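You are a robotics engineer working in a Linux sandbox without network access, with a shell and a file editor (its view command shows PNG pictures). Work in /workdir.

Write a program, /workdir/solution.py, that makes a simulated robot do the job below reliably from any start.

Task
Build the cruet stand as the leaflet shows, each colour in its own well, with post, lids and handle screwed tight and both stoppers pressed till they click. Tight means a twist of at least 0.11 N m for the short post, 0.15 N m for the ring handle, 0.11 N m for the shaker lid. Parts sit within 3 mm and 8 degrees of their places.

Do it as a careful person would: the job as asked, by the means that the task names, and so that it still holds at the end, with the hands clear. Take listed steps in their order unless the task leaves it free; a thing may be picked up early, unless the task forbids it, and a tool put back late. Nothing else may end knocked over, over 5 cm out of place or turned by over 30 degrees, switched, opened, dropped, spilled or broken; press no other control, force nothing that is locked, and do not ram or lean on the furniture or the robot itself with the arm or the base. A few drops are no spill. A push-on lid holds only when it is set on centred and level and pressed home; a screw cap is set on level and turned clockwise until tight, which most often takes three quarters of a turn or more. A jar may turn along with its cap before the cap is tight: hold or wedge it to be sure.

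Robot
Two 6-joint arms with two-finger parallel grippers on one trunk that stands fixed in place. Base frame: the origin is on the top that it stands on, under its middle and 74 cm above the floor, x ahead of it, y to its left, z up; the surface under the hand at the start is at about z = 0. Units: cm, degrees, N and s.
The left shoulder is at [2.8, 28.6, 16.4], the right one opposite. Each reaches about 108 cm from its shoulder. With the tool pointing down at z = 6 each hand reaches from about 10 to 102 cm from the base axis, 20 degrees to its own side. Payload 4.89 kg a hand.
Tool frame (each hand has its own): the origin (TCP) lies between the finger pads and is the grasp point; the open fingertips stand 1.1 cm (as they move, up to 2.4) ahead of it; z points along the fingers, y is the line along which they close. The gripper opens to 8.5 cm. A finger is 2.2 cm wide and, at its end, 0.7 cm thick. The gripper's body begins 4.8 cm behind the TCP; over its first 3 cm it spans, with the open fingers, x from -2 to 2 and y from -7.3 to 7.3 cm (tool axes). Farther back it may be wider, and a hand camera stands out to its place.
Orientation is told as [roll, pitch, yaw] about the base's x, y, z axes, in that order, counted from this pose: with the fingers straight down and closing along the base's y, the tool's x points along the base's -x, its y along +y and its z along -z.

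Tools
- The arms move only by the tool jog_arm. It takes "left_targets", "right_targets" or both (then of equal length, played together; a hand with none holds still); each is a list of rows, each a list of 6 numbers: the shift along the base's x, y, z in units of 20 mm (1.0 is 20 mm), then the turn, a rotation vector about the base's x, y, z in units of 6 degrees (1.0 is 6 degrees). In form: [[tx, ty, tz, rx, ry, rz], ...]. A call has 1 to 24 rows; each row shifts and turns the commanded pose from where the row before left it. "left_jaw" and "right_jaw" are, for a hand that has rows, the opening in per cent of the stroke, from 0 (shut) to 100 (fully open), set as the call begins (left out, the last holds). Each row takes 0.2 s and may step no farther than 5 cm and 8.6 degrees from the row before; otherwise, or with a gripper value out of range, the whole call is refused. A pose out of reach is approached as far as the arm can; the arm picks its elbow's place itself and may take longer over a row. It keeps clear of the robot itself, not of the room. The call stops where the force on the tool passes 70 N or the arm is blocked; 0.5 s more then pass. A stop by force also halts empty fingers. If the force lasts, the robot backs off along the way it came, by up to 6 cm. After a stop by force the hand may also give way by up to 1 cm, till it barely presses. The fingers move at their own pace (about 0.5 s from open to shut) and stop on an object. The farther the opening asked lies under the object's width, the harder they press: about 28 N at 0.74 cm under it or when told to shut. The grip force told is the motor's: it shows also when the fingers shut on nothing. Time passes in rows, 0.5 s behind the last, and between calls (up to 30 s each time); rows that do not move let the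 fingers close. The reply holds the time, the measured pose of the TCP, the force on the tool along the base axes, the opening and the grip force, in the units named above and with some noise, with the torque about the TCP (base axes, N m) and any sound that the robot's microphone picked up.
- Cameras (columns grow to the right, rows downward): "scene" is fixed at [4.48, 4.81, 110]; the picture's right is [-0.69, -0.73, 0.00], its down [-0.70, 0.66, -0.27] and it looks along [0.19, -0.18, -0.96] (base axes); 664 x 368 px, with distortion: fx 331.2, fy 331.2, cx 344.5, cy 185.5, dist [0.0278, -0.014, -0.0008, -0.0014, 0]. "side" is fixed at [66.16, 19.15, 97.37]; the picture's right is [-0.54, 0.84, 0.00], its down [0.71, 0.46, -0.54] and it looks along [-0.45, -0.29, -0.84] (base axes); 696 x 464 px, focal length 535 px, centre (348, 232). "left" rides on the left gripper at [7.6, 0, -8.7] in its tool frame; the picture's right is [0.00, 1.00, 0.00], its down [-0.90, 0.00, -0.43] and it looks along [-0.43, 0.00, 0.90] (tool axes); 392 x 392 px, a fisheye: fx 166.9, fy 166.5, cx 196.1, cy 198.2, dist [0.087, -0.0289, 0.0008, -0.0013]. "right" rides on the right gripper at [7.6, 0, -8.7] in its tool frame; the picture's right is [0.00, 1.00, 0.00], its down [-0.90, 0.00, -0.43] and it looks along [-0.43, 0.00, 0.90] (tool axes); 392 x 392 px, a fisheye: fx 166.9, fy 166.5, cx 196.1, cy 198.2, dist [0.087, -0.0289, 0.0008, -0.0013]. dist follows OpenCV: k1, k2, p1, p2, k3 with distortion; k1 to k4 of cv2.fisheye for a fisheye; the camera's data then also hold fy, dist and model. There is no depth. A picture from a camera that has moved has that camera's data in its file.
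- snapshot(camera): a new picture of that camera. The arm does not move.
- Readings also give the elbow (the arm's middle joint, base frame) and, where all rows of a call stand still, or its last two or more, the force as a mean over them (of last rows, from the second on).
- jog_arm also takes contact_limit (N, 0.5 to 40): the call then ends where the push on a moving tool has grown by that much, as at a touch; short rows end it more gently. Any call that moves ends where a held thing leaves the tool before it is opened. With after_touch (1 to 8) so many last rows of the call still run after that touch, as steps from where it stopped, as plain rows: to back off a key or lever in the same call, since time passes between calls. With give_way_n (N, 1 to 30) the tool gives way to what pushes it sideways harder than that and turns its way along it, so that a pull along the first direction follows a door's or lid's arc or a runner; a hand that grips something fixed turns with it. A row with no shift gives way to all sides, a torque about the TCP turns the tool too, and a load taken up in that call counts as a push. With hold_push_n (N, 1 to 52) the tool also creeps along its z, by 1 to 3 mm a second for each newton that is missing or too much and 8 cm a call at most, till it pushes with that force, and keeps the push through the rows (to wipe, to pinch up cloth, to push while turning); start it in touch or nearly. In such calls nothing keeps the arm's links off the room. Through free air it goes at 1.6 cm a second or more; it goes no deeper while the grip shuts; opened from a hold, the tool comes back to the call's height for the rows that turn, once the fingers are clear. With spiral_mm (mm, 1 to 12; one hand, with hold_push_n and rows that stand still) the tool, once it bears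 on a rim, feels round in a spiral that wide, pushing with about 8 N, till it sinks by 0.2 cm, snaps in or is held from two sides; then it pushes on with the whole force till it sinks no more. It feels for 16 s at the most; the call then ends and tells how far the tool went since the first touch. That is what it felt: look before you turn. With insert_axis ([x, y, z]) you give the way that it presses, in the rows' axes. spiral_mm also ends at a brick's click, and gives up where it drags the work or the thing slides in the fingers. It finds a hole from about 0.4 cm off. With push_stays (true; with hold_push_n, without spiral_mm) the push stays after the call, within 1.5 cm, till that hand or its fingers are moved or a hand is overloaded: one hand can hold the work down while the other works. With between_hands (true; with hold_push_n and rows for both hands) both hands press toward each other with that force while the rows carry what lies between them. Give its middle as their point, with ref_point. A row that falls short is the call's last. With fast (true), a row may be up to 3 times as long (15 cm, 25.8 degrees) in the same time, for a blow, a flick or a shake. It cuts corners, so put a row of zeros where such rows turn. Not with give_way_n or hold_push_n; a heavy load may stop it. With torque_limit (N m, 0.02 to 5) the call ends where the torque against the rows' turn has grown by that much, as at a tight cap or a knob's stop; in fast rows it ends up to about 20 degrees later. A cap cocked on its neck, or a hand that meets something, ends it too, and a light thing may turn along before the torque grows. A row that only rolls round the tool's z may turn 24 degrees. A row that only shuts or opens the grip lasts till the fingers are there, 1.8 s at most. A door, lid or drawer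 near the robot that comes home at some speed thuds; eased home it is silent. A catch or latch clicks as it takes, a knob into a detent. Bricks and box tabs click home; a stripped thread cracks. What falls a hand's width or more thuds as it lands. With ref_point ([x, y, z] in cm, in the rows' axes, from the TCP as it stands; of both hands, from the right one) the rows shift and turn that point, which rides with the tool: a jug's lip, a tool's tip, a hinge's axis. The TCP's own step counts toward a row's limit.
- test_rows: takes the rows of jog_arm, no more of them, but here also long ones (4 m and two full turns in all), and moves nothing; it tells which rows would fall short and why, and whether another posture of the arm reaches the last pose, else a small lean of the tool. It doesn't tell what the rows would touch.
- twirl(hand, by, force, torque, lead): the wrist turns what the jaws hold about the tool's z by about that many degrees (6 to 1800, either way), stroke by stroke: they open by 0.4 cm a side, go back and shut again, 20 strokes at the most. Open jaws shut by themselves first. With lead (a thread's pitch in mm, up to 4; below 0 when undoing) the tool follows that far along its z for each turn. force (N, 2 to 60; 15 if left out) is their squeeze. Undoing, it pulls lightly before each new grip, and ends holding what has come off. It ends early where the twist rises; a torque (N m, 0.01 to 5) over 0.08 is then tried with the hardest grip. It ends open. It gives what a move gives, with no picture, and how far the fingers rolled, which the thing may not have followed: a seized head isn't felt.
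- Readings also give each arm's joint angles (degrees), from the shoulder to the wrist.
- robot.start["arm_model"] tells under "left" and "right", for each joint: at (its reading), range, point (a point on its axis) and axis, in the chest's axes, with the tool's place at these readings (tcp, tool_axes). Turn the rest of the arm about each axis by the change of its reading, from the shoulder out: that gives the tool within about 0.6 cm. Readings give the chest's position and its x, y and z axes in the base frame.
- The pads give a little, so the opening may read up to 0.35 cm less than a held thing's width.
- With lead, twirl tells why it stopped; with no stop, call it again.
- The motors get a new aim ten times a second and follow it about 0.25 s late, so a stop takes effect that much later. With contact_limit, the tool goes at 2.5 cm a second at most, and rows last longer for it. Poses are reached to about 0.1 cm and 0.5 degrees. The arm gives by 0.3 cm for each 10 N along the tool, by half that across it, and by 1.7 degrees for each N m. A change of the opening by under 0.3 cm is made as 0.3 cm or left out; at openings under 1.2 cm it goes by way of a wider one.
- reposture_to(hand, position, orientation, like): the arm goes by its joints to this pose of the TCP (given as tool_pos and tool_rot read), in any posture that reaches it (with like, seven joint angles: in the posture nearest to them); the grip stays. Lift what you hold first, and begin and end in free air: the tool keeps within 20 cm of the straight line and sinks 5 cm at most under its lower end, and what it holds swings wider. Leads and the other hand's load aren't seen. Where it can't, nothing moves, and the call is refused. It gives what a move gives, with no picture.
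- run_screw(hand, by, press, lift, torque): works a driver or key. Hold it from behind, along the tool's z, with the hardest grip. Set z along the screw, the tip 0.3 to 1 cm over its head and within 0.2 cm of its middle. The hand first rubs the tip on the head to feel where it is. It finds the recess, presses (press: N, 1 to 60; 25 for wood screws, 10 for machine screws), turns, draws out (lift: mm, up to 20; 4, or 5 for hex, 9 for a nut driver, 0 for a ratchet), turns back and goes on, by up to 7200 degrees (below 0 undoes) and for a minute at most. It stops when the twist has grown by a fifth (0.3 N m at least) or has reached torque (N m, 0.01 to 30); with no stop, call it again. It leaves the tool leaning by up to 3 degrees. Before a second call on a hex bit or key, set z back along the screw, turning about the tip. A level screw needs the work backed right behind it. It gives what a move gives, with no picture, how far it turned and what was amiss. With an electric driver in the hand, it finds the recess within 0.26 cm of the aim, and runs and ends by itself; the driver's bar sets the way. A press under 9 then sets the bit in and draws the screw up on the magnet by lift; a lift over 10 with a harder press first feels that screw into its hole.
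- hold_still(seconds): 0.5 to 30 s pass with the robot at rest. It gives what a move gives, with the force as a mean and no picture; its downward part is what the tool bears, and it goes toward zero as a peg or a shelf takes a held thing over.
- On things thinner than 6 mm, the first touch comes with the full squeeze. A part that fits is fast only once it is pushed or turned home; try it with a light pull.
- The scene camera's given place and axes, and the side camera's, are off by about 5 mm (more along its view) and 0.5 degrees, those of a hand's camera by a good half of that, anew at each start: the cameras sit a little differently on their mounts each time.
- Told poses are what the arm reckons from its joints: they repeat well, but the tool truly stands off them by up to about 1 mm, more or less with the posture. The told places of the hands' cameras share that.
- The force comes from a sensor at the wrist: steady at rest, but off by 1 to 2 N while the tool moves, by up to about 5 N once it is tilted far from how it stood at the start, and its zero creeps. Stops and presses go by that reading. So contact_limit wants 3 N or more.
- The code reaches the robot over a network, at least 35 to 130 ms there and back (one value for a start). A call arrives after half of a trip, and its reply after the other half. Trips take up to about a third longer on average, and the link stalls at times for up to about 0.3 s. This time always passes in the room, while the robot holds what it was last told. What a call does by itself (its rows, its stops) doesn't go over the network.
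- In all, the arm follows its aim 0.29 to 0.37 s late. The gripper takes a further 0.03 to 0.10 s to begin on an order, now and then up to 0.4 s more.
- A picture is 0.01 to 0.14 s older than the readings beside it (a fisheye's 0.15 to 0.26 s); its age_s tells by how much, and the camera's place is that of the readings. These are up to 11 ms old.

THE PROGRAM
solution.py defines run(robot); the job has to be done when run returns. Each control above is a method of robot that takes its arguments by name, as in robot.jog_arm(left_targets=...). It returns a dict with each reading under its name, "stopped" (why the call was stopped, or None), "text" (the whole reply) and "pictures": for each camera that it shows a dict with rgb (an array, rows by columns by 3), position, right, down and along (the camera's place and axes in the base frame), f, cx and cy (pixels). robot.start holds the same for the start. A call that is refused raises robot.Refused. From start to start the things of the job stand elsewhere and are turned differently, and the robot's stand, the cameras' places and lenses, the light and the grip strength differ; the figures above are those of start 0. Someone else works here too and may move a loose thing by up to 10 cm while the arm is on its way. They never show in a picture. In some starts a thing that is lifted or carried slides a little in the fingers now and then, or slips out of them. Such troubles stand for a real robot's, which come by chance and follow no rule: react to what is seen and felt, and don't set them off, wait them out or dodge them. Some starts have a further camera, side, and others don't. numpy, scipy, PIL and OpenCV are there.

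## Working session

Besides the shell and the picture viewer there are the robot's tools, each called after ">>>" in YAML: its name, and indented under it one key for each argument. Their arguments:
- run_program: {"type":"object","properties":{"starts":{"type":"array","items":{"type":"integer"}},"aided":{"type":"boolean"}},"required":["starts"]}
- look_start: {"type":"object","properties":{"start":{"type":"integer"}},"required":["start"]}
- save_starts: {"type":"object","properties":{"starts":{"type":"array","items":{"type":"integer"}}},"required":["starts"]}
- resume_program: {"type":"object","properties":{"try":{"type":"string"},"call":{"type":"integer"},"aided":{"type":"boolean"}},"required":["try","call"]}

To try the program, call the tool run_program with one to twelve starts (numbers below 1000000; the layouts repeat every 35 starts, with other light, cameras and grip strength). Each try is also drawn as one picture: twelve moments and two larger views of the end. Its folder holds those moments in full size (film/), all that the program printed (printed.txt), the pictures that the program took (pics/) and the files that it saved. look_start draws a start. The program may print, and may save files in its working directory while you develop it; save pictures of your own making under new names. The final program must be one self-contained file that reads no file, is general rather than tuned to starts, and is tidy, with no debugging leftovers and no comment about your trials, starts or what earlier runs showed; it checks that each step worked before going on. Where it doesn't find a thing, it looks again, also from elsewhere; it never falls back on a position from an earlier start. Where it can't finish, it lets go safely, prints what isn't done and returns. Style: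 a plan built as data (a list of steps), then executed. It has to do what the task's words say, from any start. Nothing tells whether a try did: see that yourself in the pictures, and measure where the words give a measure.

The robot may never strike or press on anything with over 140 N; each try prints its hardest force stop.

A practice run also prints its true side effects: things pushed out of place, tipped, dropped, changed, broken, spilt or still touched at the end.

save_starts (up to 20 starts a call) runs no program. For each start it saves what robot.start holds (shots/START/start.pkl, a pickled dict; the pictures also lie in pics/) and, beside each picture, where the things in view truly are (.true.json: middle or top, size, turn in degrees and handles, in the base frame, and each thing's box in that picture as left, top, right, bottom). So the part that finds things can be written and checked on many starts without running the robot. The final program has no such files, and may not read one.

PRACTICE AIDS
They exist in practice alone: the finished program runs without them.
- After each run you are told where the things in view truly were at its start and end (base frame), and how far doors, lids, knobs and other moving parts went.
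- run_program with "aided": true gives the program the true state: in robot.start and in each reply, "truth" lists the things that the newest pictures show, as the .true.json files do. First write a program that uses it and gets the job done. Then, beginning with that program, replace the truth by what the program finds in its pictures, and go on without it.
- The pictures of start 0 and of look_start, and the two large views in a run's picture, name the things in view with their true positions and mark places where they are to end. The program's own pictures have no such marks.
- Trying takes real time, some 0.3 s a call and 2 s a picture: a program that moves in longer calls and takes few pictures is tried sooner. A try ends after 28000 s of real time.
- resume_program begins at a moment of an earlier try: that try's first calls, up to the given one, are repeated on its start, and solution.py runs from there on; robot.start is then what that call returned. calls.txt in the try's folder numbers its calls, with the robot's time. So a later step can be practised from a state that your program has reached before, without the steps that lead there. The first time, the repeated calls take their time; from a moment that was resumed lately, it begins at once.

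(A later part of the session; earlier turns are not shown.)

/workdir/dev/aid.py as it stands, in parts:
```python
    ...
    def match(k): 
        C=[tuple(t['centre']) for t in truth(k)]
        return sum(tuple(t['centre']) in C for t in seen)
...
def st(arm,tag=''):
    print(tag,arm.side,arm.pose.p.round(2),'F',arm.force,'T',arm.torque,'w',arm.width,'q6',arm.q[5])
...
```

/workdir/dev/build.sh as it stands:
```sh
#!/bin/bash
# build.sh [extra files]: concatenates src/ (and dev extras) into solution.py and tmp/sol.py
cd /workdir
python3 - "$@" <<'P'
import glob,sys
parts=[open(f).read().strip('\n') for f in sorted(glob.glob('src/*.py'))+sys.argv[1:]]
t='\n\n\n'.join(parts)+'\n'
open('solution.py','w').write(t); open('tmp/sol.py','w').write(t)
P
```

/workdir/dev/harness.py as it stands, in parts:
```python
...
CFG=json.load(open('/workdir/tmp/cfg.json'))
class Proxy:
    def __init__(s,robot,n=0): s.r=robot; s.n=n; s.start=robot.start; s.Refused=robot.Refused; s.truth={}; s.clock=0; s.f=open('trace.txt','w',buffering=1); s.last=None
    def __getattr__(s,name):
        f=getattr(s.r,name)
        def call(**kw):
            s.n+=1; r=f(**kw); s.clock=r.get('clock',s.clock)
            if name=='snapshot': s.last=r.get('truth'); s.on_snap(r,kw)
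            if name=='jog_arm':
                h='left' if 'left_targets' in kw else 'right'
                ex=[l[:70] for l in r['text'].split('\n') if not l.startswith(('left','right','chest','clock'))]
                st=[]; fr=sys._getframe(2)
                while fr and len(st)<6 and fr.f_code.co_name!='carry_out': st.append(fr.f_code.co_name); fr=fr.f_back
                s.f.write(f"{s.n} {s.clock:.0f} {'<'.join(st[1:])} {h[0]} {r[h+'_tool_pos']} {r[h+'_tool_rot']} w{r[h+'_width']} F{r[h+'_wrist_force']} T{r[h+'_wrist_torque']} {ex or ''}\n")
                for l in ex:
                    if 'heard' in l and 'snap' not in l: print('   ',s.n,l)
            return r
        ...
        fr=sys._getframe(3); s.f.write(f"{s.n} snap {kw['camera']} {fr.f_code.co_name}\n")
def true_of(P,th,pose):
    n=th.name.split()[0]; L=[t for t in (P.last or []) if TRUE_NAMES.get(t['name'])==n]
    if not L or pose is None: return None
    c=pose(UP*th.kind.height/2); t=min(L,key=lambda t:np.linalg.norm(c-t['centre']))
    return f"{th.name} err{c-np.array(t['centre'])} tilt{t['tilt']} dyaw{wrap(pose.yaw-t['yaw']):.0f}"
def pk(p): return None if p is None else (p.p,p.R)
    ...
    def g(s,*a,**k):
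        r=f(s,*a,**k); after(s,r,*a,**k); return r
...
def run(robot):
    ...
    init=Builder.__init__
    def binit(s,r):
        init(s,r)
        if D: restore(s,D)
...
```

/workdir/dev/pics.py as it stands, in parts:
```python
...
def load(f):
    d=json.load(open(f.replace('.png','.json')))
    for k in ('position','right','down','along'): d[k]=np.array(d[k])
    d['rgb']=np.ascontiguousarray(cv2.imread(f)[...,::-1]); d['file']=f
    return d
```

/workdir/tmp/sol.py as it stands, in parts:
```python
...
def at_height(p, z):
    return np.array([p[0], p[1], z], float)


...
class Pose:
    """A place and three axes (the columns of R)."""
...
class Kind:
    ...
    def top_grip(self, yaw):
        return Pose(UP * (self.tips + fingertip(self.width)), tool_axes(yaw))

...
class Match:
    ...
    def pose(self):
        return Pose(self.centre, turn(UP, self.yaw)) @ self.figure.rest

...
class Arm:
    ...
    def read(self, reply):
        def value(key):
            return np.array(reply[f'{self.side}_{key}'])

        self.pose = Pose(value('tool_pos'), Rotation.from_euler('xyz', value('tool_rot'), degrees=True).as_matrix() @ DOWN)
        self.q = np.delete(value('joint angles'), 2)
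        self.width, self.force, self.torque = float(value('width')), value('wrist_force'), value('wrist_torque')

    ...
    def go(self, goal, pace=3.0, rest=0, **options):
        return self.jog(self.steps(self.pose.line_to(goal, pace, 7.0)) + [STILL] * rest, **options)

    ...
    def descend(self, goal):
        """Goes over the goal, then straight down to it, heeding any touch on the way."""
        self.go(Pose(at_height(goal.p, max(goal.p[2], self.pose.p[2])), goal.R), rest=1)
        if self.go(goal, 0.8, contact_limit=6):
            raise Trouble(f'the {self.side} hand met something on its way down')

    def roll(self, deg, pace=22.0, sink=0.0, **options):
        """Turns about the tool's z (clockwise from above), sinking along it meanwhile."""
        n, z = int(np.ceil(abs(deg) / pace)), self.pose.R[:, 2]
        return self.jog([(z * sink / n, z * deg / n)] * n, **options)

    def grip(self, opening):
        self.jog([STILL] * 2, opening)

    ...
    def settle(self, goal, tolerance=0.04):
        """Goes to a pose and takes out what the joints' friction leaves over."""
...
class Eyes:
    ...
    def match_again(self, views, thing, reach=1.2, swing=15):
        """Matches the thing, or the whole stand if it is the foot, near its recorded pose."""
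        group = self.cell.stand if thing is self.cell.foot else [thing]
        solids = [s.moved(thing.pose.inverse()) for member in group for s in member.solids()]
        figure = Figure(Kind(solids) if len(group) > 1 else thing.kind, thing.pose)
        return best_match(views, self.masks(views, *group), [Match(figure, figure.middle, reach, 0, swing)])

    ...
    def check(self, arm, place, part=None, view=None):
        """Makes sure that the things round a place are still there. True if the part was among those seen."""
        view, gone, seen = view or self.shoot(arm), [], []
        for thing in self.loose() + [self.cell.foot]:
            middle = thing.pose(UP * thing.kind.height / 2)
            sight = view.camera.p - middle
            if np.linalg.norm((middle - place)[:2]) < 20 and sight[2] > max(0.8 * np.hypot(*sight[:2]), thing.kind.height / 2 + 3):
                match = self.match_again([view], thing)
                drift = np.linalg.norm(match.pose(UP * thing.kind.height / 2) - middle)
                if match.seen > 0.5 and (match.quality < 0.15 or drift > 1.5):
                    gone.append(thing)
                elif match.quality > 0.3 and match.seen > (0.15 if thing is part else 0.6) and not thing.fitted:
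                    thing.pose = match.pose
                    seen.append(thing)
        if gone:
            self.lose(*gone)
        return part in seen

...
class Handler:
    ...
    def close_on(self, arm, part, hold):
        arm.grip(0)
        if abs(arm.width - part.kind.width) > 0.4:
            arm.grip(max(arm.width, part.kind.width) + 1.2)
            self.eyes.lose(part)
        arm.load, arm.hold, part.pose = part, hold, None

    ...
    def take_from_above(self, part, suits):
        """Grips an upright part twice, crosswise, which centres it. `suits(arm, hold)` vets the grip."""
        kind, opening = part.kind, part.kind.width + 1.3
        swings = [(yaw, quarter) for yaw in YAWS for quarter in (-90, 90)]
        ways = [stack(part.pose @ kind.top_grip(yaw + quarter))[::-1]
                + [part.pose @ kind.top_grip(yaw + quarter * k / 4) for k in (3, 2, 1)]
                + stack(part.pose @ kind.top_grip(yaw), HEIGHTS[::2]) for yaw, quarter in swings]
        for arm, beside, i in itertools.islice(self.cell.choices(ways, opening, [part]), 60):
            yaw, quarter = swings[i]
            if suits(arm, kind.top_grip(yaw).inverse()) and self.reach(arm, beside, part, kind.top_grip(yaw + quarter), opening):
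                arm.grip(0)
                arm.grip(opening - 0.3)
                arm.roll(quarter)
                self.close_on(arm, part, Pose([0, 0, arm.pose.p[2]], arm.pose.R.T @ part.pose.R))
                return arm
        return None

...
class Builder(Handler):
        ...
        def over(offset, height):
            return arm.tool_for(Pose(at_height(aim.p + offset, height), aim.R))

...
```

```bash
cd /workdir/runs/031_start0 && awk '/STEP 2/{p=1} p' trace.txt | cut -c1-190 | head -120
```

```text
# STEP 2 screw the post onto the foot
133 181 follow<travel<look_from<look_over<reach r [19.04, -13.04, 17.42] [-0.2, 24.9, -90.0] w6.28 F[-1.6, 0.7, -1.7] T[-0.01, -0.23, -0.05] 
134 182 rest<shoot<g<look_from<look_over r [19.05, -13.03, 17.43] [-0.2, 24.9, -90.0] w6.28 F[-1.4, 1.0, -1.7] T[-0.04, -0.19, -0.02] 
135 snap right g
# check True post err[-0.02  0.03 -0.03] tilt90 dyaw90
137 187 follow<travel<reach<move_aside<fetch r [19.57, -9.72, 16.02] [-0.1, -20.0, 23.7] w3.08 F[-1.1, -0.6, -1.2] T[0.13, -0.21, 0.04] 
138 188 rest<shoot<g<check<g r [19.56, -9.71, 16.02] [-0.1, -20.0, 23.6] w3.08 F[-1.0, -0.5, -1.1] T[0.12, -0.2, 0.04] 
139 snap right g
# check True post err[-0.01  0.1  -0.03] tilt90 dyaw92
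140 189 go<descend<reach<move_aside<fetch r [19.55, -9.51, 16.01] [-0.1, -20.0, 26.0] w3.08 F[-1.3, -0.5, -1.2] T[0.1, -0.25, 0.02] 
141 194 go<descend<reach<move_aside<fetch r [19.55, -9.5, 5.2] [-0.1, -20.0, 26.0] w3.08 F[-1.0, -0.5, -0.5] T[0.1, -0.18, 0.06] 
142 195 rest<shoot<g<check<g r [19.55, -9.5, 5.22] [-0.1, -20.0, 26.0] w3.08 F[-0.9, -0.4, -0.4] T[0.09, -0.15, 0.05] 
143 snap right g
#   match post q-0.99 s0.41 [ 2.26 -1.68]
# check False post err[ 6.49 -5.7  -0.03] tilt90 dyaw-178
144 196 go<descend<reach<move_aside<fetch r [19.63, -9.57, 5.22] [0.6, -20.3, 25.8] w3.08 F[-1.3, -0.1, -1.3] T[0.06, -0.23, 0.02] 
145 197 go<descend<reach<move_aside<fetch r [19.48, -9.56, 4.93] [-0.1, -20.0, 26.0] w3.08 F[-1.3, 0.0, -1.3] T[0.03, -0.25, 0.03] 
146 198 go<descend<reach<move_aside<fetch r [19.64, -9.56, 4.91] [-0.1, -20.0, 26.0] w3.08 F[-1.7, -0.3, -1.7] T[0.1, -0.3, 0.02] 
147 200 go<descend<reach<move_aside<fetch r [19.6, -9.59, 2.78] [-0.1, -20.0, 26.0] w3.08 F[-1.4, -0.3, -1.3] T[0.08, -0.26, 0.04] 
148 201 grip<close_on<move_aside<fetch<bring r [19.6, -9.59, 2.78] [-0.1, -20.0, 25.5] w0.0 F[-1.3, -0.5, -1.3] T[0.11, -0.25, 0.03] 
149 202 grip<close_on<move_aside<fetch<bring r [19.6, -9.59, 2.78] [-0.1, -20.0, 25.5] w3.0 F[-1.1, -0.3, -1.3] T[0.09, -0.23, 0.03] 
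150 203 grip<recover l [34.96, 45.94, 50.36] [0.0, 0.0, 35.2] w8.53 F[0.5, 0.0, -0.2] T[0.0, 0.08, 0.01] 
151 204 go<rise<recover l [34.96, 45.94, 50.36] [0.0, 0.0, 35.2] w8.53 F[0.3, 0.2, -0.2] T[-0.02, 0.06, -0.01] 
152 205 grip<recover r [19.6, -9.59, 2.78] [-0.1, -20.0, 25.5] w3.8 F[-1.2, -0.4, -1.3] T[0.11, -0.23, 0.03] 
153 207 go<rise<recover r [19.56, -9.66, 18.97] [-0.1, -20.0, 25.5] w3.8 F[-0.4, -0.2, -1.8] T[0.09, -0.17, 0.05] 
155 210 follow<travel<look_from<views_round<search r [29.11, 0.05, 25.97] [0.3, 24.9, 15.1] w3.8 F[0.9, 1.6, 0.0] T[-0.22, 0.09, 0.07] 
156 211 rest<shoot<g<look_from<views_round r [29.11, 0.05, 25.95] [0.3, 24.9, 15.1] w3.8 F[0.7, 1.3, 0.1] T[-0.19, 0.05, 0.06] 
157 snap right g
159 213 follow<travel<look_from<views_round<search r [15.61, -7.75, 25.88] [0.1, 25.2, 14.9] w3.8 F[0.8, 1.2, -0.4] T[-0.16, 0.13, 0.03] 
160 214 rest<shoot<g<look_from<views_round r [15.61, -7.75, 25.87] [0.1, 25.3, 14.9] w3.8 F[0.8, 1.3, -0.6] T[-0.17, 0.13, 0.04] 
161 snap right g
163 216 follow<travel<look_from<views_round<search r [29.06, -17.26, 25.93] [-0.2, 24.7, -14.7] w3.8 F[0.2, 1.7, -0.2] T[-0.24, 0.02, 0.11] 
164 217 rest<shoot<g<look_from<views_round r [29.06, -17.26, 25.92] [-0.2, 24.6, -14.6] w3.8 F[0.2, 1.8, -0.2] T[-0.24, 0.03, 0.11] 
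165 snap right g
167 220 follow<travel<look_from<look_over<reach r [15.55, -3.28, 17.42] [0.0, 25.4, 14.9] w3.8 F[0.5, 1.1, 0.0] T[-0.16, 0.05, 0.05] 
168 221 rest<shoot<g<look_from<look_over r [15.56, -3.28, 17.43] [0.1, 25.4, 14.9] w3.8 F[0.6, 1.2, 0.0] T[-0.17, 0.06, 0.05] 
169 snap right g
#   match stopper 2 q0.16 s0.00 [0.16 1.25]
# check True post err[-0.18 -0.   -0.03] tilt90 dyaw-1
171 223 follow<travel<reach<move_aside<fetch r [12.52, -4.03, 15.84] [-0.5, 45.0, 22.5] w3.08 F[1.3, 2.7, 0.9] T[-0.24, -0.01, 0.15] 
172 224 rest<shoot<g<check<g r [12.52, -4.04, 15.84] [-0.5, 45.0, 22.5] w3.08 F[1.3, 2.6, 0.9] T[-0.23, -0.02, 0.15] 
173 snap right g
#   match vinegar q0.00 s0.00 [-2.1 -2.1]
#   match stopper 2 q0.00 s0.00 [ 0.76 -2.56]
# check True post err[-0.19 -0.   -0.03] tilt90 dyaw1
174 225 go<descend<reach<move_aside<fetch r [12.42, -4.07, 15.83] [0.4, 44.7, 25.2] w3.08 F[1.2, 2.7, 0.9] T[-0.22, 0.02, 0.14] 
175 230 go<descend<reach<move_aside<fetch r [12.62, -4.1, 5.03] [0.1, 45.3, 25.0] w3.08 F[1.3, 2.7, 0.9] T[-0.26, 0.01, 0.15] 
176 231 rest<shoot<g<check<g r [12.61, -4.11, 5.05] [0.1, 45.2, 25.0] w3.08 F[1.0, 2.7, 0.5] T[-0.27, 0.01, 0.16] 
177 snap right g
#   match stopper 2 q0.00 s0.00 [-1.77 -3.38]
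#   match post q0.45 s1.00 [ 0.08 -0.08]
# check True post err[-0.11 -0.08 -0.03] tilt90 dyaw1
178 232 go<descend<reach<move_aside<fetch r [12.61, -4.1, 5.05] [0.1, 45.2, 25.0] w3.08 F[1.1, 2.9, 0.6] T[-0.28, 0.02, 0.17] 
179 233 go<descend<reach<move_aside<fetch r [12.59, -4.09, 4.72] [-0.5, 45.1, 24.5] w3.08 F[1.7, 2.4, 0.6] T[-0.22, 0.09, 0.09] 
180 234 go<descend<reach<move_aside<fetch r [12.54, -4.18, 4.74] [0.4, 44.8, 25.1] w3.08 F[1.2, 2.7, 1.0] T[-0.23, 0.01, 0.15] 
181 235 go<descend<reach<move_aside<fetch r [12.53, -4.2, 2.6] [-0.3, 44.7, 24.7] w3.08 F[1.3, 3.2, 0.7] T[-0.29, 0.02, 0.19] 
182 237 grip<close_on<move_aside<fetch<bring r [12.6, -4.11, 2.61] [-0.3, 44.7, 24.7] w1.8 F[1.2, 2.5, 0.8] T[-0.23, 0.03, 0.15] 
183 238 go<rise<carry<put_down<move_aside r [12.53, -4.17, 16.25] [-0.3, 44.7, 24.7] w1.8 F[1.4, 2.2, -0.5] T[-0.22, 0.08, 0.1] 
185 244 follow<travel<carry<put_down<move_aside r [52.3, -34.02, 16.86] [0.1, -44.6, 0.1] w1.8 F[-1.3, 0.1, -1.8] T[0.01, -0.25, 0.05] 
186 245 rest<shoot<g<check<g r [52.28, -34.01, 16.85] [0.2, -44.6, 0.1] w1.8 F[-1.3, -0.1, -1.7] T[0.03, -0.25, 0.06] 
187 snap right g
# inhand post err[ 0.05 -0.   -0.16] tilt1 dyaw-73
188 246 go<descend<put_down<move_aside<fetch r [52.28, -33.99, 16.82] [-0.3, -44.9, -0.1] w1.8 F[-1.3, 0.4, -1.5] T[0.01, -0.23, 0.0] 
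189 252 go<descend<put_down<move_aside<fetch r [52.16, -33.98, 4.9] [0.2, -45.3, 0.1] w1.8 F[-1.7, -0.1, -1.8] T[0.06, -0.29, 0.06] 
190 255 go<shift<touch<put_down<move_aside r [52.17, -34.01, 2.65] [0.2, -45.3, 0.1] w1.8 F[-2.0, 0.2, -0.6] T[0.01, -0.33, 0.05] ['stopped in row 13 (right hand): the force on the tool chan
191 256 grip<let_go<put_down<move_aside<fetch r [52.17, -34.02, 2.65] [0.2, -45.3, 0.1] w3.08 F[-1.7, 0.2, -0.9] T[0.02, -0.3, 0.05] 
192 257 go<shift<put_down<move_aside<fetch r [50.44, -33.95, 4.41] [0.2, -45.3, 0.1] w3.08 F[-1.4, 0.0, -1.5] T[0.03, -0.3, 0.05] 
193 259 go<rise<put_down<move_aside<fetch r [50.48, -33.99, 15.89] [0.2, -45.3, 0.1] w3.08 F[-1.6, -0.4, -1.6] T[0.07, -0.34, 0.09] 
194 260 rest<shoot<g<check<g r [50.41, -33.91, 15.9] [0.2, -45.3, 0.1] w3.08 F[-2.2, 0.1, -1.3] T[0.04, -0.38, 0.03] 
195 snap right g
#   match post q0.17 s1.00 [0. 0.]
# check False post err[0. 0. 0.] tilt0 dyaw-73
197 266 follow<travel<reach<take_from_above<fetch r [54.03, -34.09, 15.88] [-0.2, -0.2, 44.9] w3.08 F[-0.1, 1.0, -0.9] T[-0.13, -0.02, 0.04] 
198 267 rest<shoot<g<check<g r [54.02, -34.09, 15.87] [-0.3, -0.2, 44.9] w3.08 F[-0.2, 1.0, -0.8] T[-0.13, -0.04, 0.03] 
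199 snap right g
# check True post err[-0.08  0.15  0.  ] tilt0 dyaw-73
200 268 go<descend<reach<take_from_above<fetch r [53.96, -33.83, 15.89] [0.2, 0.3, 44.9] w3.08 F[-0.3, 0.1, -0.8] T[-0.01, -0.05, 0.01] 
201 271 go<descend<reach<take_from_above<fetch r [53.98, -33.84, 8.81] [-0.1, 0.0, 45.3] w3.08 F[-0.5, 0.7, 0.0] T[-0.09, -0.08, 0.0] 
202 272 rest<shoot<g<check<g r [53.97, -33.84, 8.81] [-0.1, 0.0, 45.3] w3.08 F[-0.4, 0.6, 0.0] T[-0.09, -0.08, 0.0] 
203 snap right g
#   match post q0.43 s1.00 [0.07 0.  ]
# check True post err[-0.    0.15  0.  ] tilt0 dyaw-73
204 274 go<descend<reach<take_from_above<fetch r [53.97, -33.84, 8.81] [-0.1, 0.0, 44.9] w3.08 F[-0.7, 0.5, -0.2] T[-0.07, -0.12, 0.0] 
205 274 go<descend<reach<take_from_above<fetch r [53.98, -33.84, 8.45] [-0.1, 0.0, 44.8] w3.08 F[-0.5, 0.8, -0.8] T[-0.12, -0.09, 0.02] 
206 275 go<descend<reach<take_from_above<fetch r [53.99, -33.84, 8.45] [0.4, 0.0, 45.3] w3.08 F[-0.5, 0.6, -0.2] T[-0.09, -0.1, 0.03] 
207 278 go<descend<reach<take_from_above<fetch r [54.01, -33.91, 3.09] [-0.4, 0.1, 44.8] w3.08 F[-0.4, 0.3, -0.8] T[-0.03, -0.07, 0.03] 
208 279 grip<take_from_above<fetch<bring<screw_on r [54.01, -33.91, 3.09] [-0.4, 0.1, 44.8] w1.8 F[-0.4, 0.2, -0.8] T[0.0, -0.04, 0.03] 
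209 280 grip<take_from_above<fetch<bring<screw_on r [54.01, -33.91, 3.08] [-0.4, 0.1, 44.8] w2.72 F[-0.4, 0.2, -0.8] T[-0.02, -0.06, 0.03] 
210 282 roll<take_from_above<fetch<bring<screw_on r [54.03, -33.91, 3.08] [0.4, -0.8, -45.4] w2.72 F[-0.3, 0.7, -0.6] T[-0.1, -0.06, 0.02] 
211 283 grip<close_on<take_from_above<fetch<bring r [54.03, -33.92, 3.1] [0.4, -0.8, -44.9] w1.8 F[-0.3, 0.8, 0.2] T[-0.1, -0.02, 0.03] 
212 285 go<rise<carry<bring<screw_on r [53.92, -33.87, 17.11] [0.1, -0.6, -44.9] w1.8 F[0.1, 0.9, -0.9] T[-0.15, 0.01, 0.01] 
214 290 follow<travel<carry<bring<screw_on r [32.15, -7.8, 17.06] [0.3, -1.0, 106.7] w1.8 F[0.3, 0.3, -0.7] T[-0.06, 0.03, 0.03] 
215 291 rest<shoot<g<measure_stand<g r [32.16, -7.8, 17.05] [0.3, -1.0, 106.6] w1.8 F[0.6, 0.2, -0.5] T[-0.05, 0.06, 0.03] 
216 snap right g
# inhand post err[-0.07  0.04 -0.03] tilt1 dyaw-73
# rim 1 [-0.06 -0.02  0.  ] dyaw 0.1 close 73
#   match handle q0.77 s0.44 [0.71 1.26]
#   match stopper 2 q0.94 s0.44 [ 0.14 -0.58]
# stand foot err[-0.15  0.01  0.  ] tilt0 dyaw0 plate err[0.03 0.1  0.  ] tilt0 dyaw-1
217 293 go<descend<feel_in<screw_on<screw_post r [31.98, -7.78, 17.02] [0.8, -0.8, 107.1] w1.8 F[0.5, 0.4, -1.0] T[-0.04, 0.06, 0.02] 
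218 297 go<descend<feel_in<screw_on<screw_post r [31.98, -7.76, 7.91] [0.1, -0.6, 107.1] w0.56 F[-0.7, 0.5, 0.9] T[-0.07, -0.12, 0.02] ['stopped in row 12 (right hand): the force on the tool
219 298 grip<recover l [34.96, 45.93, 50.36] [0.0, 0.0, 35.2] w8.53 F[0.0, 0.2, 0.0] T[-0.02, 0.0, 0.0] 
220 299 go<rise<recover l [34.96, 45.94, 50.36] [0.0, 0.0, 35.2] w8.53 F[0.1, 0.2, 0.0] T[-0.02, 0.03, -0.01] 
221 301 grip<recover r [31.98, -7.76, 7.91] [0.1, -0.6, 107.1] w1.4 F[-0.6, 0.6, 0.3] T[-0.09, -0.09, 0.02] 
222 302 go<rise<recover r [31.88, -7.81, 18.98] [0.0, -0.6, 107.1] w1.4 F[-0.2, 0.3, -0.8] T[-0.04, -0.04, 0.03] 
224 305 follow<travel<look_from<views_round<search r [33.74, 1.72, 25.91] [0.1, 25.0, 149.9] w1.4 F[0.1, -0.5, -0.7] T[0.06, -0.02, 0.05] 
225 306 rest<shoot<g<look_from<views_round r [33.75, 1.7, 25.91] [0.1, 25.0, 149.8] w1.4 F[0.3, -0.5, -0.6] T[0.05, 0.02, 0.04] 
226 snap right g
228 308 follow<travel<look_from<views_round<search r [20.21, -6.13, 25.84] [0.1, 25.0, 149.8] w1.4 F[-0.3, -0.2, -0.4] T[0.03, -0.05, 0.04] 
229 309 rest<shoot<g<look_from<views_round r [20.21, -6.13, 25.84] [0.1, 25.0, 150.3] w1.4 F[0.2, -0.2, -0.5] T[0.02, 0.01, 0.04] 
230 snap right g
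232 311 follow<travel<look_from<views_round<search r [34.18, -13.2, 25.91] [0.2, 24.8, 135.2] w1.4 F[0.4, 0.1, 0.4] T[0.01, 0.06, -0.01] 
233 312 rest<shoot<g<look_from<views_round r [34.17, -13.2, 25.91] [0.2, 24.9, 135.2] w1.4 F[0.2, 0.4, 0.5] T[-0.02, 0.04, -0.01] 
234 snap right g
236 317 follow<travel<park<views_of_table<search r [34.96, -45.93, 50.29] [-0.2, -0.2, -35.3] w1.4 F[-0.2, 0.2, -0.8] T[-0.04, -0.05, 0.02] 
237 318 follow<travel<park<views_of_table<search r [34.97, -45.94, 50.3] [-0.3, -0.1, -35.2] w1.4 F[0.2, 0.4, -0.7] T[-0.06, 0.0, 0.02] 
239 320 follow<travel<look_from<views_of_table<search l [27.6, 54.77, 29.93] [0.2, 25.1, 60.2] w8.53 F[0.0, -0.4, -0.2] T[0.06, -0.01, 0.01] 
240 322 rest<shoot<g<look_from<views_of_table l [27.61, 54.75, 29.93] [0.2, 25.0, 60.2] w8.53 F[0.0, -0.1, -0.2] T[0.02, 0.0, 0.02] 
241 snap left g
243 324 follow<travel<look_from<views_of_table<search l [53.09, 38.84, 29.86] [-0.2, 25.0, 14.8] w8.53 F[-1.0, -0.3, -0.9] T[0.06, -0.07, 0.03] 
```

```bash
cd /workdir && cat > dev/ed.py <<'E'
def sub(f,a,b,n=1):
    f=f if f.startswith(('/','dev')) else [g for g in __import__('glob').glob('/workdir/src/*.py') if g.split('/')[-1].startswith(f)][0]
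    t=open(f).read(); assert t.count(a)>=1,(f,a); open(f,'w').write(t.replace(a,b,n))
E
python3 - <<'P'
import sys; sys.path.insert(0,'dev'); from ed import sub
sub('70',"""                if match.seen > 0.5 and (match.quality < 0.15 or drift > 1.5):
                    gone.append(thing)
                elif match.quality > 0.3 and match.seen > (0.15 if thing is part else 0.6) and not thing.fitted:
                    thing.pose = match.pose
                    seen.append(thing)
""","""                if match.quality < -0.1 or drift > 1.5:
                    gone += [thing] * bool(self.match_again([view], thing, 0, 0).seen > 0.5)
                elif match.quality > 0.25 and match.seen > (0.15 if thing is part else 0.6) and not thing.fitted:
                    thing.pose = match.pose
                    seen.append(thing)
""")
sub('80',"""                arm.grip(opening - 0.3)
                arm.roll(quarter)
                self.close_on(arm, part, Pose([0, 0, arm.pose.p[2]], arm.pose.R.T @ part.pose.R))
""","""                final = Pose(arm.pose.p, (part.pose @ kind.top_grip(yaw)).R)
                arm.grip(opening - 0.3)
                arm.roll(quarter)
                arm.settle(final)
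                self.close_on(arm, part, Pose([0, 0, arm.pose.p[2]], final.R.T @ part.pose.R))
""")
sub('50',"""        self.go(Pose(at_height(goal.p, max(goal.p[2], self.pose.p[2])), goal.R), rest=1)
        if self.go(goal, 0.8, contact_limit=6):
""","""        over = Pose(at_height(goal.p, max(goal.p[2], self.pose.p[2])), goal.R)
        if np.linalg.norm(over.p - self.pose.p) > 0.3 or np.abs(over.R - self.pose.R).max() > 0.03:
            self.go(over, rest=1)
        if self.go(goal, 0.8, contact_limit=6):
""")
sub('dev/harness.py',"""                for l in ex:
""","""                B=s.B; arm=B and B.cell.arms[h=='right']
                if arm and arm.load and CFG.get('watch') and 'truth' in r:
                    s.n+=1; s.last=s.r.snapshot(camera=h)['truth']; arm.read(r); e=true_of(s,arm.load,arm.load_pose,True)
                    if s.e is None or s.e[0] is not arm.hold: s.e=(arm.hold,e)
                    elif e is None or s.e[1] is None or np.abs(e-s.e[1])[:3].max()>.3 or abs(e[3]-s.e[1][3])>2.5:
                        if e is not None or s.e[1] is not None: print('   SLIDE',s.n,'t%.0f'%s.clock,arm.load.name,st[1:4],'z%.1f'%arm.pose.p[2],'w',arm.width,s.e[1],'->',e)
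                        s.e=(arm.hold,e)
                for l in ex:
""")
sub('dev/harness.py',"s.last=None\n","s.last=None; s.B=None; s.e=None\n")
sub('dev/harness.py',"def true_of(P,th,pose):","def true_of(P,th,pose,raw=False):")
sub('dev/harness.py',"""    return f"{th.name} err""","""    if raw: return np.r_[np.array(t['centre'])-c,t['tilt']-np.degrees(np.arccos(np.clip(pose.R[2,2],-1,1)))].round(1)
    return f"{th.name} err""")
sub('dev/harness.py',"        init(s,r)\n","        init(s,r); P.B=s\n")
P
echo '{"watch":1}' > tmp/cfg.json; dev/build.sh dev/harness.py; awk '/STEP 1/{p=1} /STEP 2/{p=0} p' runs/031_start0/trace.txt | grep -E '^#' | head -30;  awk '/STEP 1/{exit} 1' runs/031_start0/trace.txt | grep -E '^#' 
```

```text
# STEP 1 make room for the shoulders
# check True oil err[-0.15  0.05  0.  ] tilt0 dyaw41
# check True oil err[-0.07 -0.02  0.  ] tilt0 dyaw41
# check True oil err[-0.07 -0.1   0.  ] tilt0 dyaw41
# inhand oil err[ 0.02 -0.12 -0.02] tilt0 dyaw41
#   match block q0.00 s0.00 [-0.53 -2.65]
#   match handle q0.00 s0.00 [-1.35 -1.07]
#   match handle q0.00 s0.00 [-1.79 -1.58]
# check True oil err[-0.05 -0.05  0.  ] tilt0 dyaw46
# STEP 0 find the parts
# rim 4 [-0.04  0.16  0.  ] dyaw -0.3 close 94
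# rim 4 [0.04 0.07 0.  ] dyaw -0.0 close 94
```

>>> run_program:
  starts: [0]
  aided: true

```text
start 0: the program crashed; ended at 657 s after 569 calls; force stops 0; side effects: none; picture: runs/032_start0/film.png
truly, at the start (base frame, cm): cruet stand foot middle [32.1, -7.8, 1.6], turned -88.0 degrees; guard plate middle [33.3, -38.1, 0.9], turned 91.0 degrees; oil cruet middle [26.3, -52.3, 5.9], turned -41.0 degrees; vinegar cruet middle [18.0, 11.3, 5.9], turned -11.0 degrees; salt shaker middle [43.6, -21.8, 3.5], turned 21.0 degrees; pepper shaker middle [49.0, 5.9, 3.5], turned -46.0 degrees; toothpick cup middle [11.5, -24.4, 3.1], turned -57.0 degrees; short post middle [19.1, -9.9, 0.9], turned -156.0 degrees; ring handle middle [34.3, 7.9, 0.6], turned 60.0 degrees; shaker lid middle [42.2, -6.1, 0.9], turned 79.0 degrees; shaker lid middle [42.7, 1.4, 0.9], turned -152.0 degrees; cruet stopper middle [47.8, -6.2, 1.3], turned -176.0 degrees; cruet stopper middle [18.7, 2.6, 1.3], turned 33.0 degrees; leaflet middle [64.4, -3.1, 13.3], turned -87.0 degrees; parts block middle [43.0, 18.5, 1.2], turned -90.0 degrees
truly, at the end (base frame, cm): cruet stand foot middle [32.0, -7.8, 1.6], turned -88.0 degrees; guard plate middle [32.0, -7.8, 5.5], turned -88.0 degrees; oil cruet middle [29.9, 22.1, 5.9], turned -41.0 degrees; vinegar cruet middle [18.0, 11.3, 5.9], turned -11.0 degrees; salt shaker middle [28.3, -4.6, 4.7], turned -22.0 degrees; pepper shaker middle [28.5, -11.0, 4.7], turned -90.0 degrees; toothpick cup middle [36.0, -7.6, 4.3], turned -86.0 degrees; short post middle [32.0, -7.8, 4.7], turned 90.0 degrees; ring handle middle [34.3, 7.9, 0.6], turned 60.0 degrees; shaker lid middle [42.2, -6.1, 0.9], turned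 79.0 degrees; shaker lid middle [42.7, 1.4, 0.9], turned -152.0 degrees; cruet stopper middle [47.8, -6.2, 1.3], turned -176.0 degrees; cruet stopper middle [18.7, 2.6, 1.3], turned 33.0 degrees; leaflet middle [64.4, -3.1, 13.3], turned -87.0 degrees; parts block middle [43.0, 18.5, 1.2], turned -90.0 degrees
in carry_out
    return _carry_out(b,step)
  File "solution.py", line 1706, in carry_out
    step.action(builder, *parts)
    ~~~~~~~~~~~^^^^^^^^^^^^^^^^^
  File "solution.py", line 1616, in screw_lid
    arm, aim = self.bring(lid, shaker.name, seat)
               ~~~~~~~~~~^^^^^^^^^^^^^^^^^^^^^^^^
  File "solution.py", line 1483, in bring
    arm = self.fetch(part, places(), seat.stroke)
  File "solution.py", line 1389, in fetch
    self.move_aside(part)
    ~~~~~~~~~~~~~~~^^^^^^
  File "solution.py", line 1346, in move_aside
    if room.max() > 0.1 and self.reach(arm, beside, part, grip, opening):
                            ~~~~~~~~~~^^^^^^^^^^^^^^^^^^^^^^^^^^^^^^^^^^
  File "solution.py", line 1273, in reach
    sure |= self.eyes.check(arm, part.pose.p, part)
            ~~~~~~~~~~~~~~~^^^^^^^^^^^^^^^^^^^^^^^^
  File "solution.py", line 1775, in g
    r=f(s,*a,**k); after(s,r,*a,**k); return r
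  File "solution.py", line 1168, in check
    match = self.match_again([view], thing)
  File "solution.py", line 1775, in g
    r=f(s,*a,**k); after(s,r,*a,**k); return r
  File "solution.py", line 1119, in match_again
    return best_match(views, self.masks(views, *group), [Match(figure, figure.middle, reach, 0, swing)])
  File "solution.py", line 599, in best_match
    match.narrow(views, masks)
    ~~~~~~~~~~~~^^^^^^^^^^^^^^
  File "solution.py", line 588, in narrow
    gain, most, whole = sum(figure.gains(views[i], masks[i], self.centre, self.reach, step, yaws) * worth[i] for i in best)
                        ~~~^^^^^^^^^^^^^^^^^^^^^^^^^^^^^^^^^^^^^^^^^^^^^^^^^^^^^^^^^^^^^^^^^^^^^^^^^^^^^^^^^^^^^^^^^^^^^^^^
  File "solution.py", line 588, in <genexpr>
    gain, most, whole = sum(figure.gains(views[i], masks[i], self.centre, self.reach, step, yaws) * worth[i] for i in best)
                            ~~~~~~~~~~~~^^^^^^^^^^^^^^^^^^^^^^^^^^^^^^^^^^^^^^^^^^^^^^^^^^^^^^^^^
  File "solution.py", line 555, in gains
    drawn = self.silhouettes(view.camera.p - centre, yaws, step)
  File "solution.py", line 549, in silhouettes
    cv2.fillConvexPoly(image, cv2.convexHull(corners), [255 * (c == colour) for c in self.colours], shift=4)
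    ~~~~~~~~~~~~~~~~~~^^^^^^^^^^^^^^^^^^^^^^^^^^^^^^^^^^^^^^^^^^^^^^^^^^^^^^^^^^^^^^^^^^^^^^^^^^^^^^^^^^^^^^
cv2.error: OpenCV(4.12.0) :-1: error: (-5:Bad argument) in function 'fillConvexPoly'
> Overload resolution failed:
>  - Scalar value for argument 'color' is longer than 4
>  - Scalar value for argument 'color' is longer than 4
```

```bash
cd /workdir/runs/032_start0 && head -30 printed.txt | cut -c1-220; grep -E '^# (inhand|stand|rim|STEP)|feel_in' trace.txt | grep -v 'settle\|descend' | cut -c1-175 | head -70
```

```text
    twist 0.20026978421802774
calls 0:0 1:100 2:133 3:272 4:389 5:463 6:511 7:565 end 569 robot 656 s real 424 s
Traceback (most recent call last):
  File "solution.py", line 1804, in run
    try: _run(P)
         ~~~~^^^
  File "solution.py", line 1716, in run
    if not carry_out(builder, step):
           ~~~~~~~~~^^^^^^^^^^^^^^^
  File "solution.py", line 1802, in carry_out
    return _carry_out(b,step)
  File "solution.py", line 1706, in carry_out
    step.action(builder, *parts)
    ~~~~~~~~~~~^^^^^^^^^^^^^^^^^
  File "solution.py", line 1616, in screw_lid
    arm, aim = self.bring(lid, shaker.name, seat)
               ~~~~~~~~~~^^^^^^^^^^^^^^^^^^^^^^^^
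  File "solution.py", line 1483, in bring
    arm = self.fetch(part, places(), seat.stroke)
  File "solution.py", line 1389, in fetch
    self.move_aside(part)
    ~~~~~~~~~~~~~~~^^^^^^
  File "solution.py", line 1346, in move_aside
    if room.max() > 0.1 and self.reach(arm, beside, part, grip, opening):
                            ~~~~~~~~~~^^^^^^^^^^^^^^^^^^^^^^^^^^^^^^^^^^
  File "solution.py", line 1273, in reach
# STEP 0 find the parts
# rim 4 [-0.03  0.16  0.  ] dyaw -0.4 close 95
# rim 4 [0.04 0.06 0.  ] dyaw 0.1 close 95
# STEP 1 make room for the shoulders
# inhand oil err[ 0.02 -0.05 -0.09] tilt0 dyaw42
# STEP 2 screw the post onto the foot
# inhand post err[ 0.03 -0.02  0.03] tilt0 dyaw-87
# inhand post err[ 0.03 -0.07  0.02] tilt0 dyaw-88
# rim 1 [-0.02  0.02  0.  ] dyaw 0.0 close 73
# stand foot err[-0.11  0.04  0.  ] tilt0 dyaw0 plate err[ 0.03 -0.07  0.  ] tilt0 dyaw0
193 258 go<shift<touch<feel_in<screw_on r [32.0, -7.78, 5.37] [-0.1, 0.0, 107.1] w1.76 F[-0.6, 0.0, 0.0] T[-0.03, -0.07, 0.0] ['stopped in row 8 (right hand): the force on the
# STEP 3 lay the guard plate on the post
# inhand plate err[ 0.06 -0.11 -0.04] tilt0 dyaw0
# rim 1 [-0.08  0.07  0.  ] dyaw -0.2 close 52
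# stand foot err[-0.09  0.11  0.  ] tilt0 dyaw0 None
# inhand plate err[ 0.05 -0.08 -0.01] tilt1 dyaw1
# rim 1 [-0.11  0.1   0.09] dyaw -0.9 close 94
318 421 go<shift<touch<feel_in<lay_plate r [31.94, -7.74, 10.35] [0.3, 0.4, 123.1] w2.0 F[-0.1, 0.6, -1.0] T[-0.15, -0.05, 0.02] ['stopped in row 5 (right hand): the force on 
320 422 go<shift<feel_in<lay_plate r [31.92, -7.77, 10.78] [0.2, 0.4, 123.1] w2.0 F[-0.2, 0.0, -1.5] T[0.01, -0.06, 0.0] 
332 429 go<shift<touch<feel_in<lay_plate r [32.06, -7.76, 10.36] [-0.1, -0.1, 123.1] w2.0 F[-0.8, -0.2, -0.2] T[-0.1, -0.07, 0.02] ['stopped in row 4 (right hand): the force o
334 430 go<shift<feel_in<lay_plate r [32.05, -7.78, 10.81] [-0.1, -0.2, 123.1] w2.0 F[0.0, 0.3, -1.4] T[-0.03, -0.03, 0.01] 
346 438 go<shift<touch<feel_in<lay_plate r [31.99, -7.55, 10.46] [-0.1, -0.1, 123.1] w2.0 F[-0.4, 0.4, -0.4] T[-0.07, -0.07, 0.02] ['stopped in row 4 (right hand): the force o
348 439 go<shift<feel_in<lay_plate r [31.97, -7.58, 10.78] [-0.1, -0.1, 123.1] w2.0 F[-0.2, 0.2, -1.7] T[-0.05, -0.04, 0.0] 
360 446 go<shift<touch<feel_in<lay_plate r [31.81, -7.6, 10.45] [0.4, 0.0, 123.1] w2.0 F[0.1, 0.3, -0.2] T[-0.08, 0.01, 0.03] ['stopped in row 4 (right hand): the force on the
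362 447 go<shift<feel_in<lay_plate r [31.78, -7.59, 10.83] [0.3, 0.0, 123.1] w2.0 F[-0.5, -0.1, -1.7] T[0.0, -0.09, 0.02] 
366 450 go<shift<touch<feel_in<lay_plate r [31.76, -7.65, 10.46] [-0.1, -0.1, 123.1] w2.0 F[-0.7, 0.3, 0.2] T[-0.09, -0.09, 0.0] ['stopped in row 4 (right hand): the force on 
368 451 go<shift<feel_in<lay_plate r [31.71, -7.66, 10.81] [-0.1, -0.1, 123.1] w2.0 F[-0.3, 0.5, -1.9] T[-0.09, -0.06, 0.02] 
380 458 go<shift<touch<feel_in<lay_plate r [31.8, -7.89, 10.46] [-0.1, -0.1, 123.1] w2.0 F[-0.3, 0.5, 0.3] T[-0.12, -0.04, 0.04] ['stopped in row 4 (right hand): the force on 
382 459 go<shift<feel_in<lay_plate r [31.78, -7.89, 10.84] [-0.1, -0.1, 123.1] w2.0 F[-0.4, 0.3, -1.8] T[-0.04, -0.08, 0.01] 
386 465 go<shift<touch<feel_in<lay_plate r [32.01, -7.8, 7.65] [0.3, 0.0, 123.1] w2.0 F[-0.4, 0.5, 0.3] T[-0.1, -0.09, 0.02] ['stopped in row 18 (right hand): the force on the
# STEP 4 stand the cup in its well
# inhand cup err[ 0.   -0.21  0.01] tilt0 dyaw59
# inhand cup err[ 0.02  0.01 -0.05] tilt1 dyaw58
# rim 1 [-0.   -0.04  0.  ] dyaw 0.1 close 154
# stand foot err[-0.1   0.07  0.  ] tilt0 dyaw0 plate err[-0.1  -0.03  0.  ] tilt0 dyaw0
456 546 go<shift<touch<feel_in<stand_in_well r [36.01, -7.58, 9.63] [-0.2, 0.3, 32.2] w2.81 F[-0.3, 0.5, -0.9] T[-0.08, -0.06, 0.04] 
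460 550 go<shift<touch<feel_in<stand_in_well r [36.02, -7.57, 7.98] [-0.1, -0.2, 32.2] w2.81 F[-0.1, 0.0, 0.1] T[0.0, -0.06, 0.03] ['stopped in row 8 (right hand): the force o
# STEP 5 stand the pepper shaker in its well
# inhand pepper err[-0.    0.02 -0.03] tilt1 dyaw47
# rim 1 [-0.07  0.01  0.  ] dyaw -0.3 close 95
# stand foot err[-0.16  0.08  0.  ] tilt0 dyaw-0 plate err[-0.16  0.08  0.  ] tilt0 dyaw-0
492 586 go<shift<touch<feel_in<stand_in_well r [28.38, -11.01, 9.73] [-0.1, 0.2, 32.2] w3.35 F[-0.3, 0.0, -0.6] T[-0.02, -0.04, 0.06] 
496 588 go<shift<touch<feel_in<stand_in_well r [28.44, -11.02, 8.7] [-0.3, 0.1, 32.2] w3.35 F[0.9, -0.6, 0.1] T[-0.13, -0.14, 0.04] ['stopped in row 6 (right hand): the force 
498 590 go<shift<feel_in<stand_in_well r [28.4, -11.01, 9.26] [-0.1, 0.2, 32.2] w3.35 F[0.0, 0.7, -1.2] T[-0.11, -0.02, 0.0] 
508 597 go<shift<touch<feel_in<stand_in_well r [28.51, -11.07, 8.15] [-0.1, 0.2, 32.2] w3.35 F[-0.8, 0.3, 0.3] T[-0.06, -0.12, 0.04] ['stopped in row 8 (right hand): the force
# STEP 6 stand the salt shaker in its well
# inhand salt err[ 0.04  0.03 -0.04] tilt0 dyaw-21
# rim 1 [0.   0.03 0.  ] dyaw -0.0 close 79
# stand foot err[-0.16  0.11  0.  ] tilt0 dyaw-0 plate err[-0.16  0.11  0.  ] tilt0 dyaw-0
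546 636 go<shift<touch<feel_in<stand_in_well r [28.19, -4.69, 11.07] [-0.3, 0.3, 17.0] w3.35 F[0.1, 0.1, -1.5] T[-0.02, -0.03, 0.01] ['stopped in row 8 (right hand): the force
548 636 go<shift<feel_in<stand_in_well r [28.17, -4.7, 12.15] [-0.3, 0.3, 17.0] w3.35 F[0.2, 0.9, -0.4] T[-0.15, 0.0, 0.01] 
552 641 go<shift<touch<feel_in<stand_in_well r [28.37, -4.64, 9.72] [0.4, 0.1, 17.0] w3.35 F[-0.6, 0.3, -0.5] T[-0.05, -0.09, 0.03] 
556 644 go<shift<touch<feel_in<stand_in_well r [28.17, -4.68, 8.66] [-0.1, -0.2, 17.0] w3.35 F[0.5, -0.3, 0.4] T[-0.04, -0.08, 0.02] ['stopped in row 6 (right hand): the force
558 645 go<shift<feel_in<stand_in_well r [28.14, -4.63, 9.26] [-0.1, -0.3, 17.0] w3.35 F[1.1, -0.7, -1.7] T[-0.08, -0.1, 0.02] 
562 648 go<shift<touch<feel_in<stand_in_well r [28.29, -4.63, 8.09] [0.0, -0.1, 17.0] w3.35 F[-0.1, 0.0, 0.8] T[-0.01, -0.04, 0.02] ['stopped in row 8 (right hand): the force 
# STEP 7 screw a lid onto the pepper shaker
```

```bash
cd /workdir/runs/032_start0 && awk '$1>=300 && $1<=388' trace.txt | grep -v snap | cut -c1-130 | sed 's/<lay_plate//; s/<feel_in//' ; sed -n '312,318p' calls.txt | cut -c1-250
```

```text
301 409 follow<travel<carry<bring r [31.94, -7.69, 17.35] [-0.2, -0.2, 122.1] w2.0 F[-0.6, 0.5, -1.4] T[-0.08, -0.1, 0.0
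303 410 rest<shoot<g<measure_plate<bring r [31.95, -7.69, 17.34] [-0.2, -0.2, 122.1] w2.0 F[-0.6, 0.6, -1.4] T[-0.11, -0.09, 0.03]
306 413 go<descend r [31.82, -7.67, 11.74] [-0.1, -0.2, 123.1] w2.0 F[-0.8, 0.3, -1.4] T[-0.04, -0.15, 0.03] 
308 414 go<settle r [31.92, -7.75, 10.76] [-0.1, -0.2, 123.1] w2.0 F[-0.4, 1.2, -1.7] T[-0.19, -0.07, 0.02] 
310 415 settle r [31.9, -7.59, 10.82] [0.3, 0.4, 123.1] w2.0 F[-0.1, 0.5, -2.1] T[-0.08, -0.04, 0.02] 
312 417 settle r [31.87, -7.72, 10.77] [-0.1, -0.2, 123.1] w2.0 F[0.2, 0.7, -2.0] T[-0.13, 0.03, 0.01] 
314 418 settle r [31.97, -7.65, 10.81] [-0.1, -0.2, 123.1] w2.0 F[0.2, 0.8, -1.3] T[-0.11, 0.01, 0.01] 
316 419 settle r [31.9, -7.73, 10.79] [0.3, 0.4, 123.1] w2.0 F[-0.1, 1.0, -1.6] T[-0.16, -0.03, 0.02] 
318 421 go<shift<touch r [31.94, -7.74, 10.35] [0.3, 0.4, 123.1] w2.0 F[-0.1, 0.6, -1.0] T[-0.15, -0.05, 0.02] [
320 422 go<shift r [31.92, -7.77, 10.78] [0.2, 0.4, 123.1] w2.0 F[-0.2, 0.0, -1.5] T[0.01, -0.06, 0.0] 
322 423 go<settle r [32.07, -7.61, 10.85] [-0.1, -0.2, 123.1] w2.0 F[-0.3, 0.9, -1.6] T[-0.14, -0.09, 0.01] 
324 424 settle r [32.15, -7.68, 10.75] [-0.1, -0.2, 123.1] w2.0 F[-0.7, 0.4, -1.4] T[-0.08, -0.14, 0.02] 
326 425 settle r [32.09, -7.77, 10.84] [0.3, 0.5, 123.1] w2.0 F[0.1, 0.5, -1.5] T[-0.1, 0.0, 0.02] 
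328 427 settle r [32.05, -7.62, 10.79] [-0.1, -0.2, 123.1] w2.0 F[0.2, 0.6, -1.8] T[-0.11, 0.01, 0.04] 
330 428 settle r [32.06, -7.79, 10.77] [-0.1, -0.1, 123.1] w2.0 F[-0.2, 0.7, -1.7] T[-0.09, -0.03, 0.02] 
332 429 go<shift<touch r [32.06, -7.76, 10.36] [-0.1, -0.1, 123.1] w2.0 F[-0.8, -0.2, -0.2] T[-0.1, -0.07, 0.02]
334 430 go<shift r [32.05, -7.78, 10.81] [-0.1, -0.2, 123.1] w2.0 F[0.0, 0.3, -1.4] T[-0.03, -0.03, 0.01] 
336 432 go<settle r [32.06, -7.5, 10.76] [-0.1, -0.2, 123.1] w2.0 F[-0.3, 0.1, -1.2] T[-0.03, -0.07, 0.02] 
338 433 settle r [31.91, -7.54, 10.86] [0.3, 0.5, 123.1] w2.0 F[-0.3, 0.6, -2.0] T[-0.09, -0.06, 0.03] 
340 434 settle r [32.04, -7.5, 10.78] [-0.1, -0.1, 123.1] w2.0 F[-0.3, 0.3, -2.4] T[-0.04, -0.04, 0.02] 
342 435 settle r [32.04, -7.51, 10.78] [-0.1, -0.1, 123.1] w2.0 F[-0.2, 0.3, -2.4] T[-0.05, -0.03, 0.02] 
344 437 settle r [31.96, -7.58, 10.84] [-0.1, -0.1, 123.1] w2.0 F[-0.1, 0.5, -2.5] T[-0.08, -0.02, 0.02] 
346 438 go<shift<touch r [31.99, -7.55, 10.46] [-0.1, -0.1, 123.1] w2.0 F[-0.4, 0.4, -0.4] T[-0.07, -0.07, 0.02]
348 439 go<shift r [31.97, -7.58, 10.78] [-0.1, -0.1, 123.1] w2.0 F[-0.2, 0.2, -1.7] T[-0.05, -0.04, 0.0] 
350 440 go<settle r [31.88, -7.5, 10.85] [0.4, 0.0, 122.6] w2.0 F[-0.2, 0.2, -1.6] T[-0.05, -0.03, 0.03] 
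352 441 settle r [31.74, -7.52, 10.76] [-0.2, 0.4, 123.1] w2.0 F[0.3, 0.0, -1.9] T[-0.02, 0.03, 0.01] 
354 443 settle r [31.86, -7.54, 10.77] [-0.1, -0.1, 123.1] w2.0 F[-0.5, 0.3, -1.6] T[-0.06, -0.11, 0.03] 
356 444 settle r [31.8, -7.47, 10.84] [-0.1, -0.1, 123.1] w2.0 F[-0.3, 0.4, -1.8] T[-0.07, -0.09, 0.01] 
358 445 settle r [31.8, -7.58, 10.77] [0.4, 0.0, 123.1] w2.0 F[-0.2, 0.3, -1.7] T[-0.06, -0.05, 0.04] 
360 446 go<shift<touch r [31.81, -7.6, 10.45] [0.4, 0.0, 123.1] w2.0 F[0.1, 0.3, -0.2] T[-0.08, 0.01, 0.03] ['st
362 447 go<shift r [31.78, -7.59, 10.83] [0.3, 0.0, 123.1] w2.0 F[-0.5, -0.1, -1.7] T[0.0, -0.09, 0.02] 
364 449 go<settle r [31.73, -7.7, 10.78] [-0.1, -0.1, 123.1] w2.0 F[-0.8, 0.4, -1.5] T[-0.08, -0.12, 0.01] 
366 450 go<shift<touch r [31.76, -7.65, 10.46] [-0.1, -0.1, 123.1] w2.0 F[-0.7, 0.3, 0.2] T[-0.09, -0.09, 0.0] [
368 451 go<shift r [31.71, -7.66, 10.81] [-0.1, -0.1, 123.1] w2.0 F[-0.3, 0.5, -1.9] T[-0.09, -0.06, 0.02] 
370 452 go<settle r [31.89, -7.8, 10.75] [-0.1, -0.1, 123.1] w2.0 F[-0.3, 0.6, -1.4] T[-0.08, -0.05, 0.02] 
372 453 settle r [31.81, -7.9, 10.79] [-0.1, -0.1, 123.1] w2.0 F[0.0, 0.2, -1.6] T[-0.05, -0.01, 0.03] 
374 455 settle r [31.82, -7.89, 10.81] [0.2, 0.5, 123.1] w2.0 F[-0.2, -0.2, -1.9] T[0.02, -0.03, 0.02] 
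376 456 settle r [31.87, -7.82, 10.85] [-0.1, -0.1, 123.1] w2.0 F[-0.3, 0.2, -2.3] T[-0.05, -0.07, 0.03] 
378 457 settle r [31.77, -7.89, 10.75] [-0.1, -0.1, 123.1] w2.0 F[-1.1, 0.2, -1.7] T[-0.06, -0.2, 0.01] 
380 458 go<shift<touch r [31.8, -7.89, 10.46] [-0.1, -0.1, 123.1] w2.0 F[-0.3, 0.5, 0.3] T[-0.12, -0.04, 0.04] [
382 459 go<shift r [31.78, -7.89, 10.84] [-0.1, -0.1, 123.1] w2.0 F[-0.4, 0.3, -1.8] T[-0.04, -0.08, 0.01] 
384 461 go<settle r [32.0, -7.82, 10.73] [0.4, 0.0, 123.1] w2.0 F[-0.5, 0.2, -1.6] T[-0.02, -0.1, 0.04] 
386 465 go<shift<touch r [32.01, -7.8, 7.65] [0.3, 0.0, 123.1] w2.0 F[-0.4, 0.5, 0.3] T[-0.1, -0.09, 0.02] ['sto
388 466 grip<let_go<leave r [32.0, -7.8, 7.65] [0.3, 0.0, 123.1] w3.04 F[-0.3, 0.6, -0.1] T[-0.12, -0.06, 0.02] 
312 416.7 s jog_arm
313 416.7 s snapshot
314 417.9 s jog_arm
315 418.0 s snapshot
316 419.2 s jog_arm
317 419.2 s snapshot
318 420.8 s jog_arm
```

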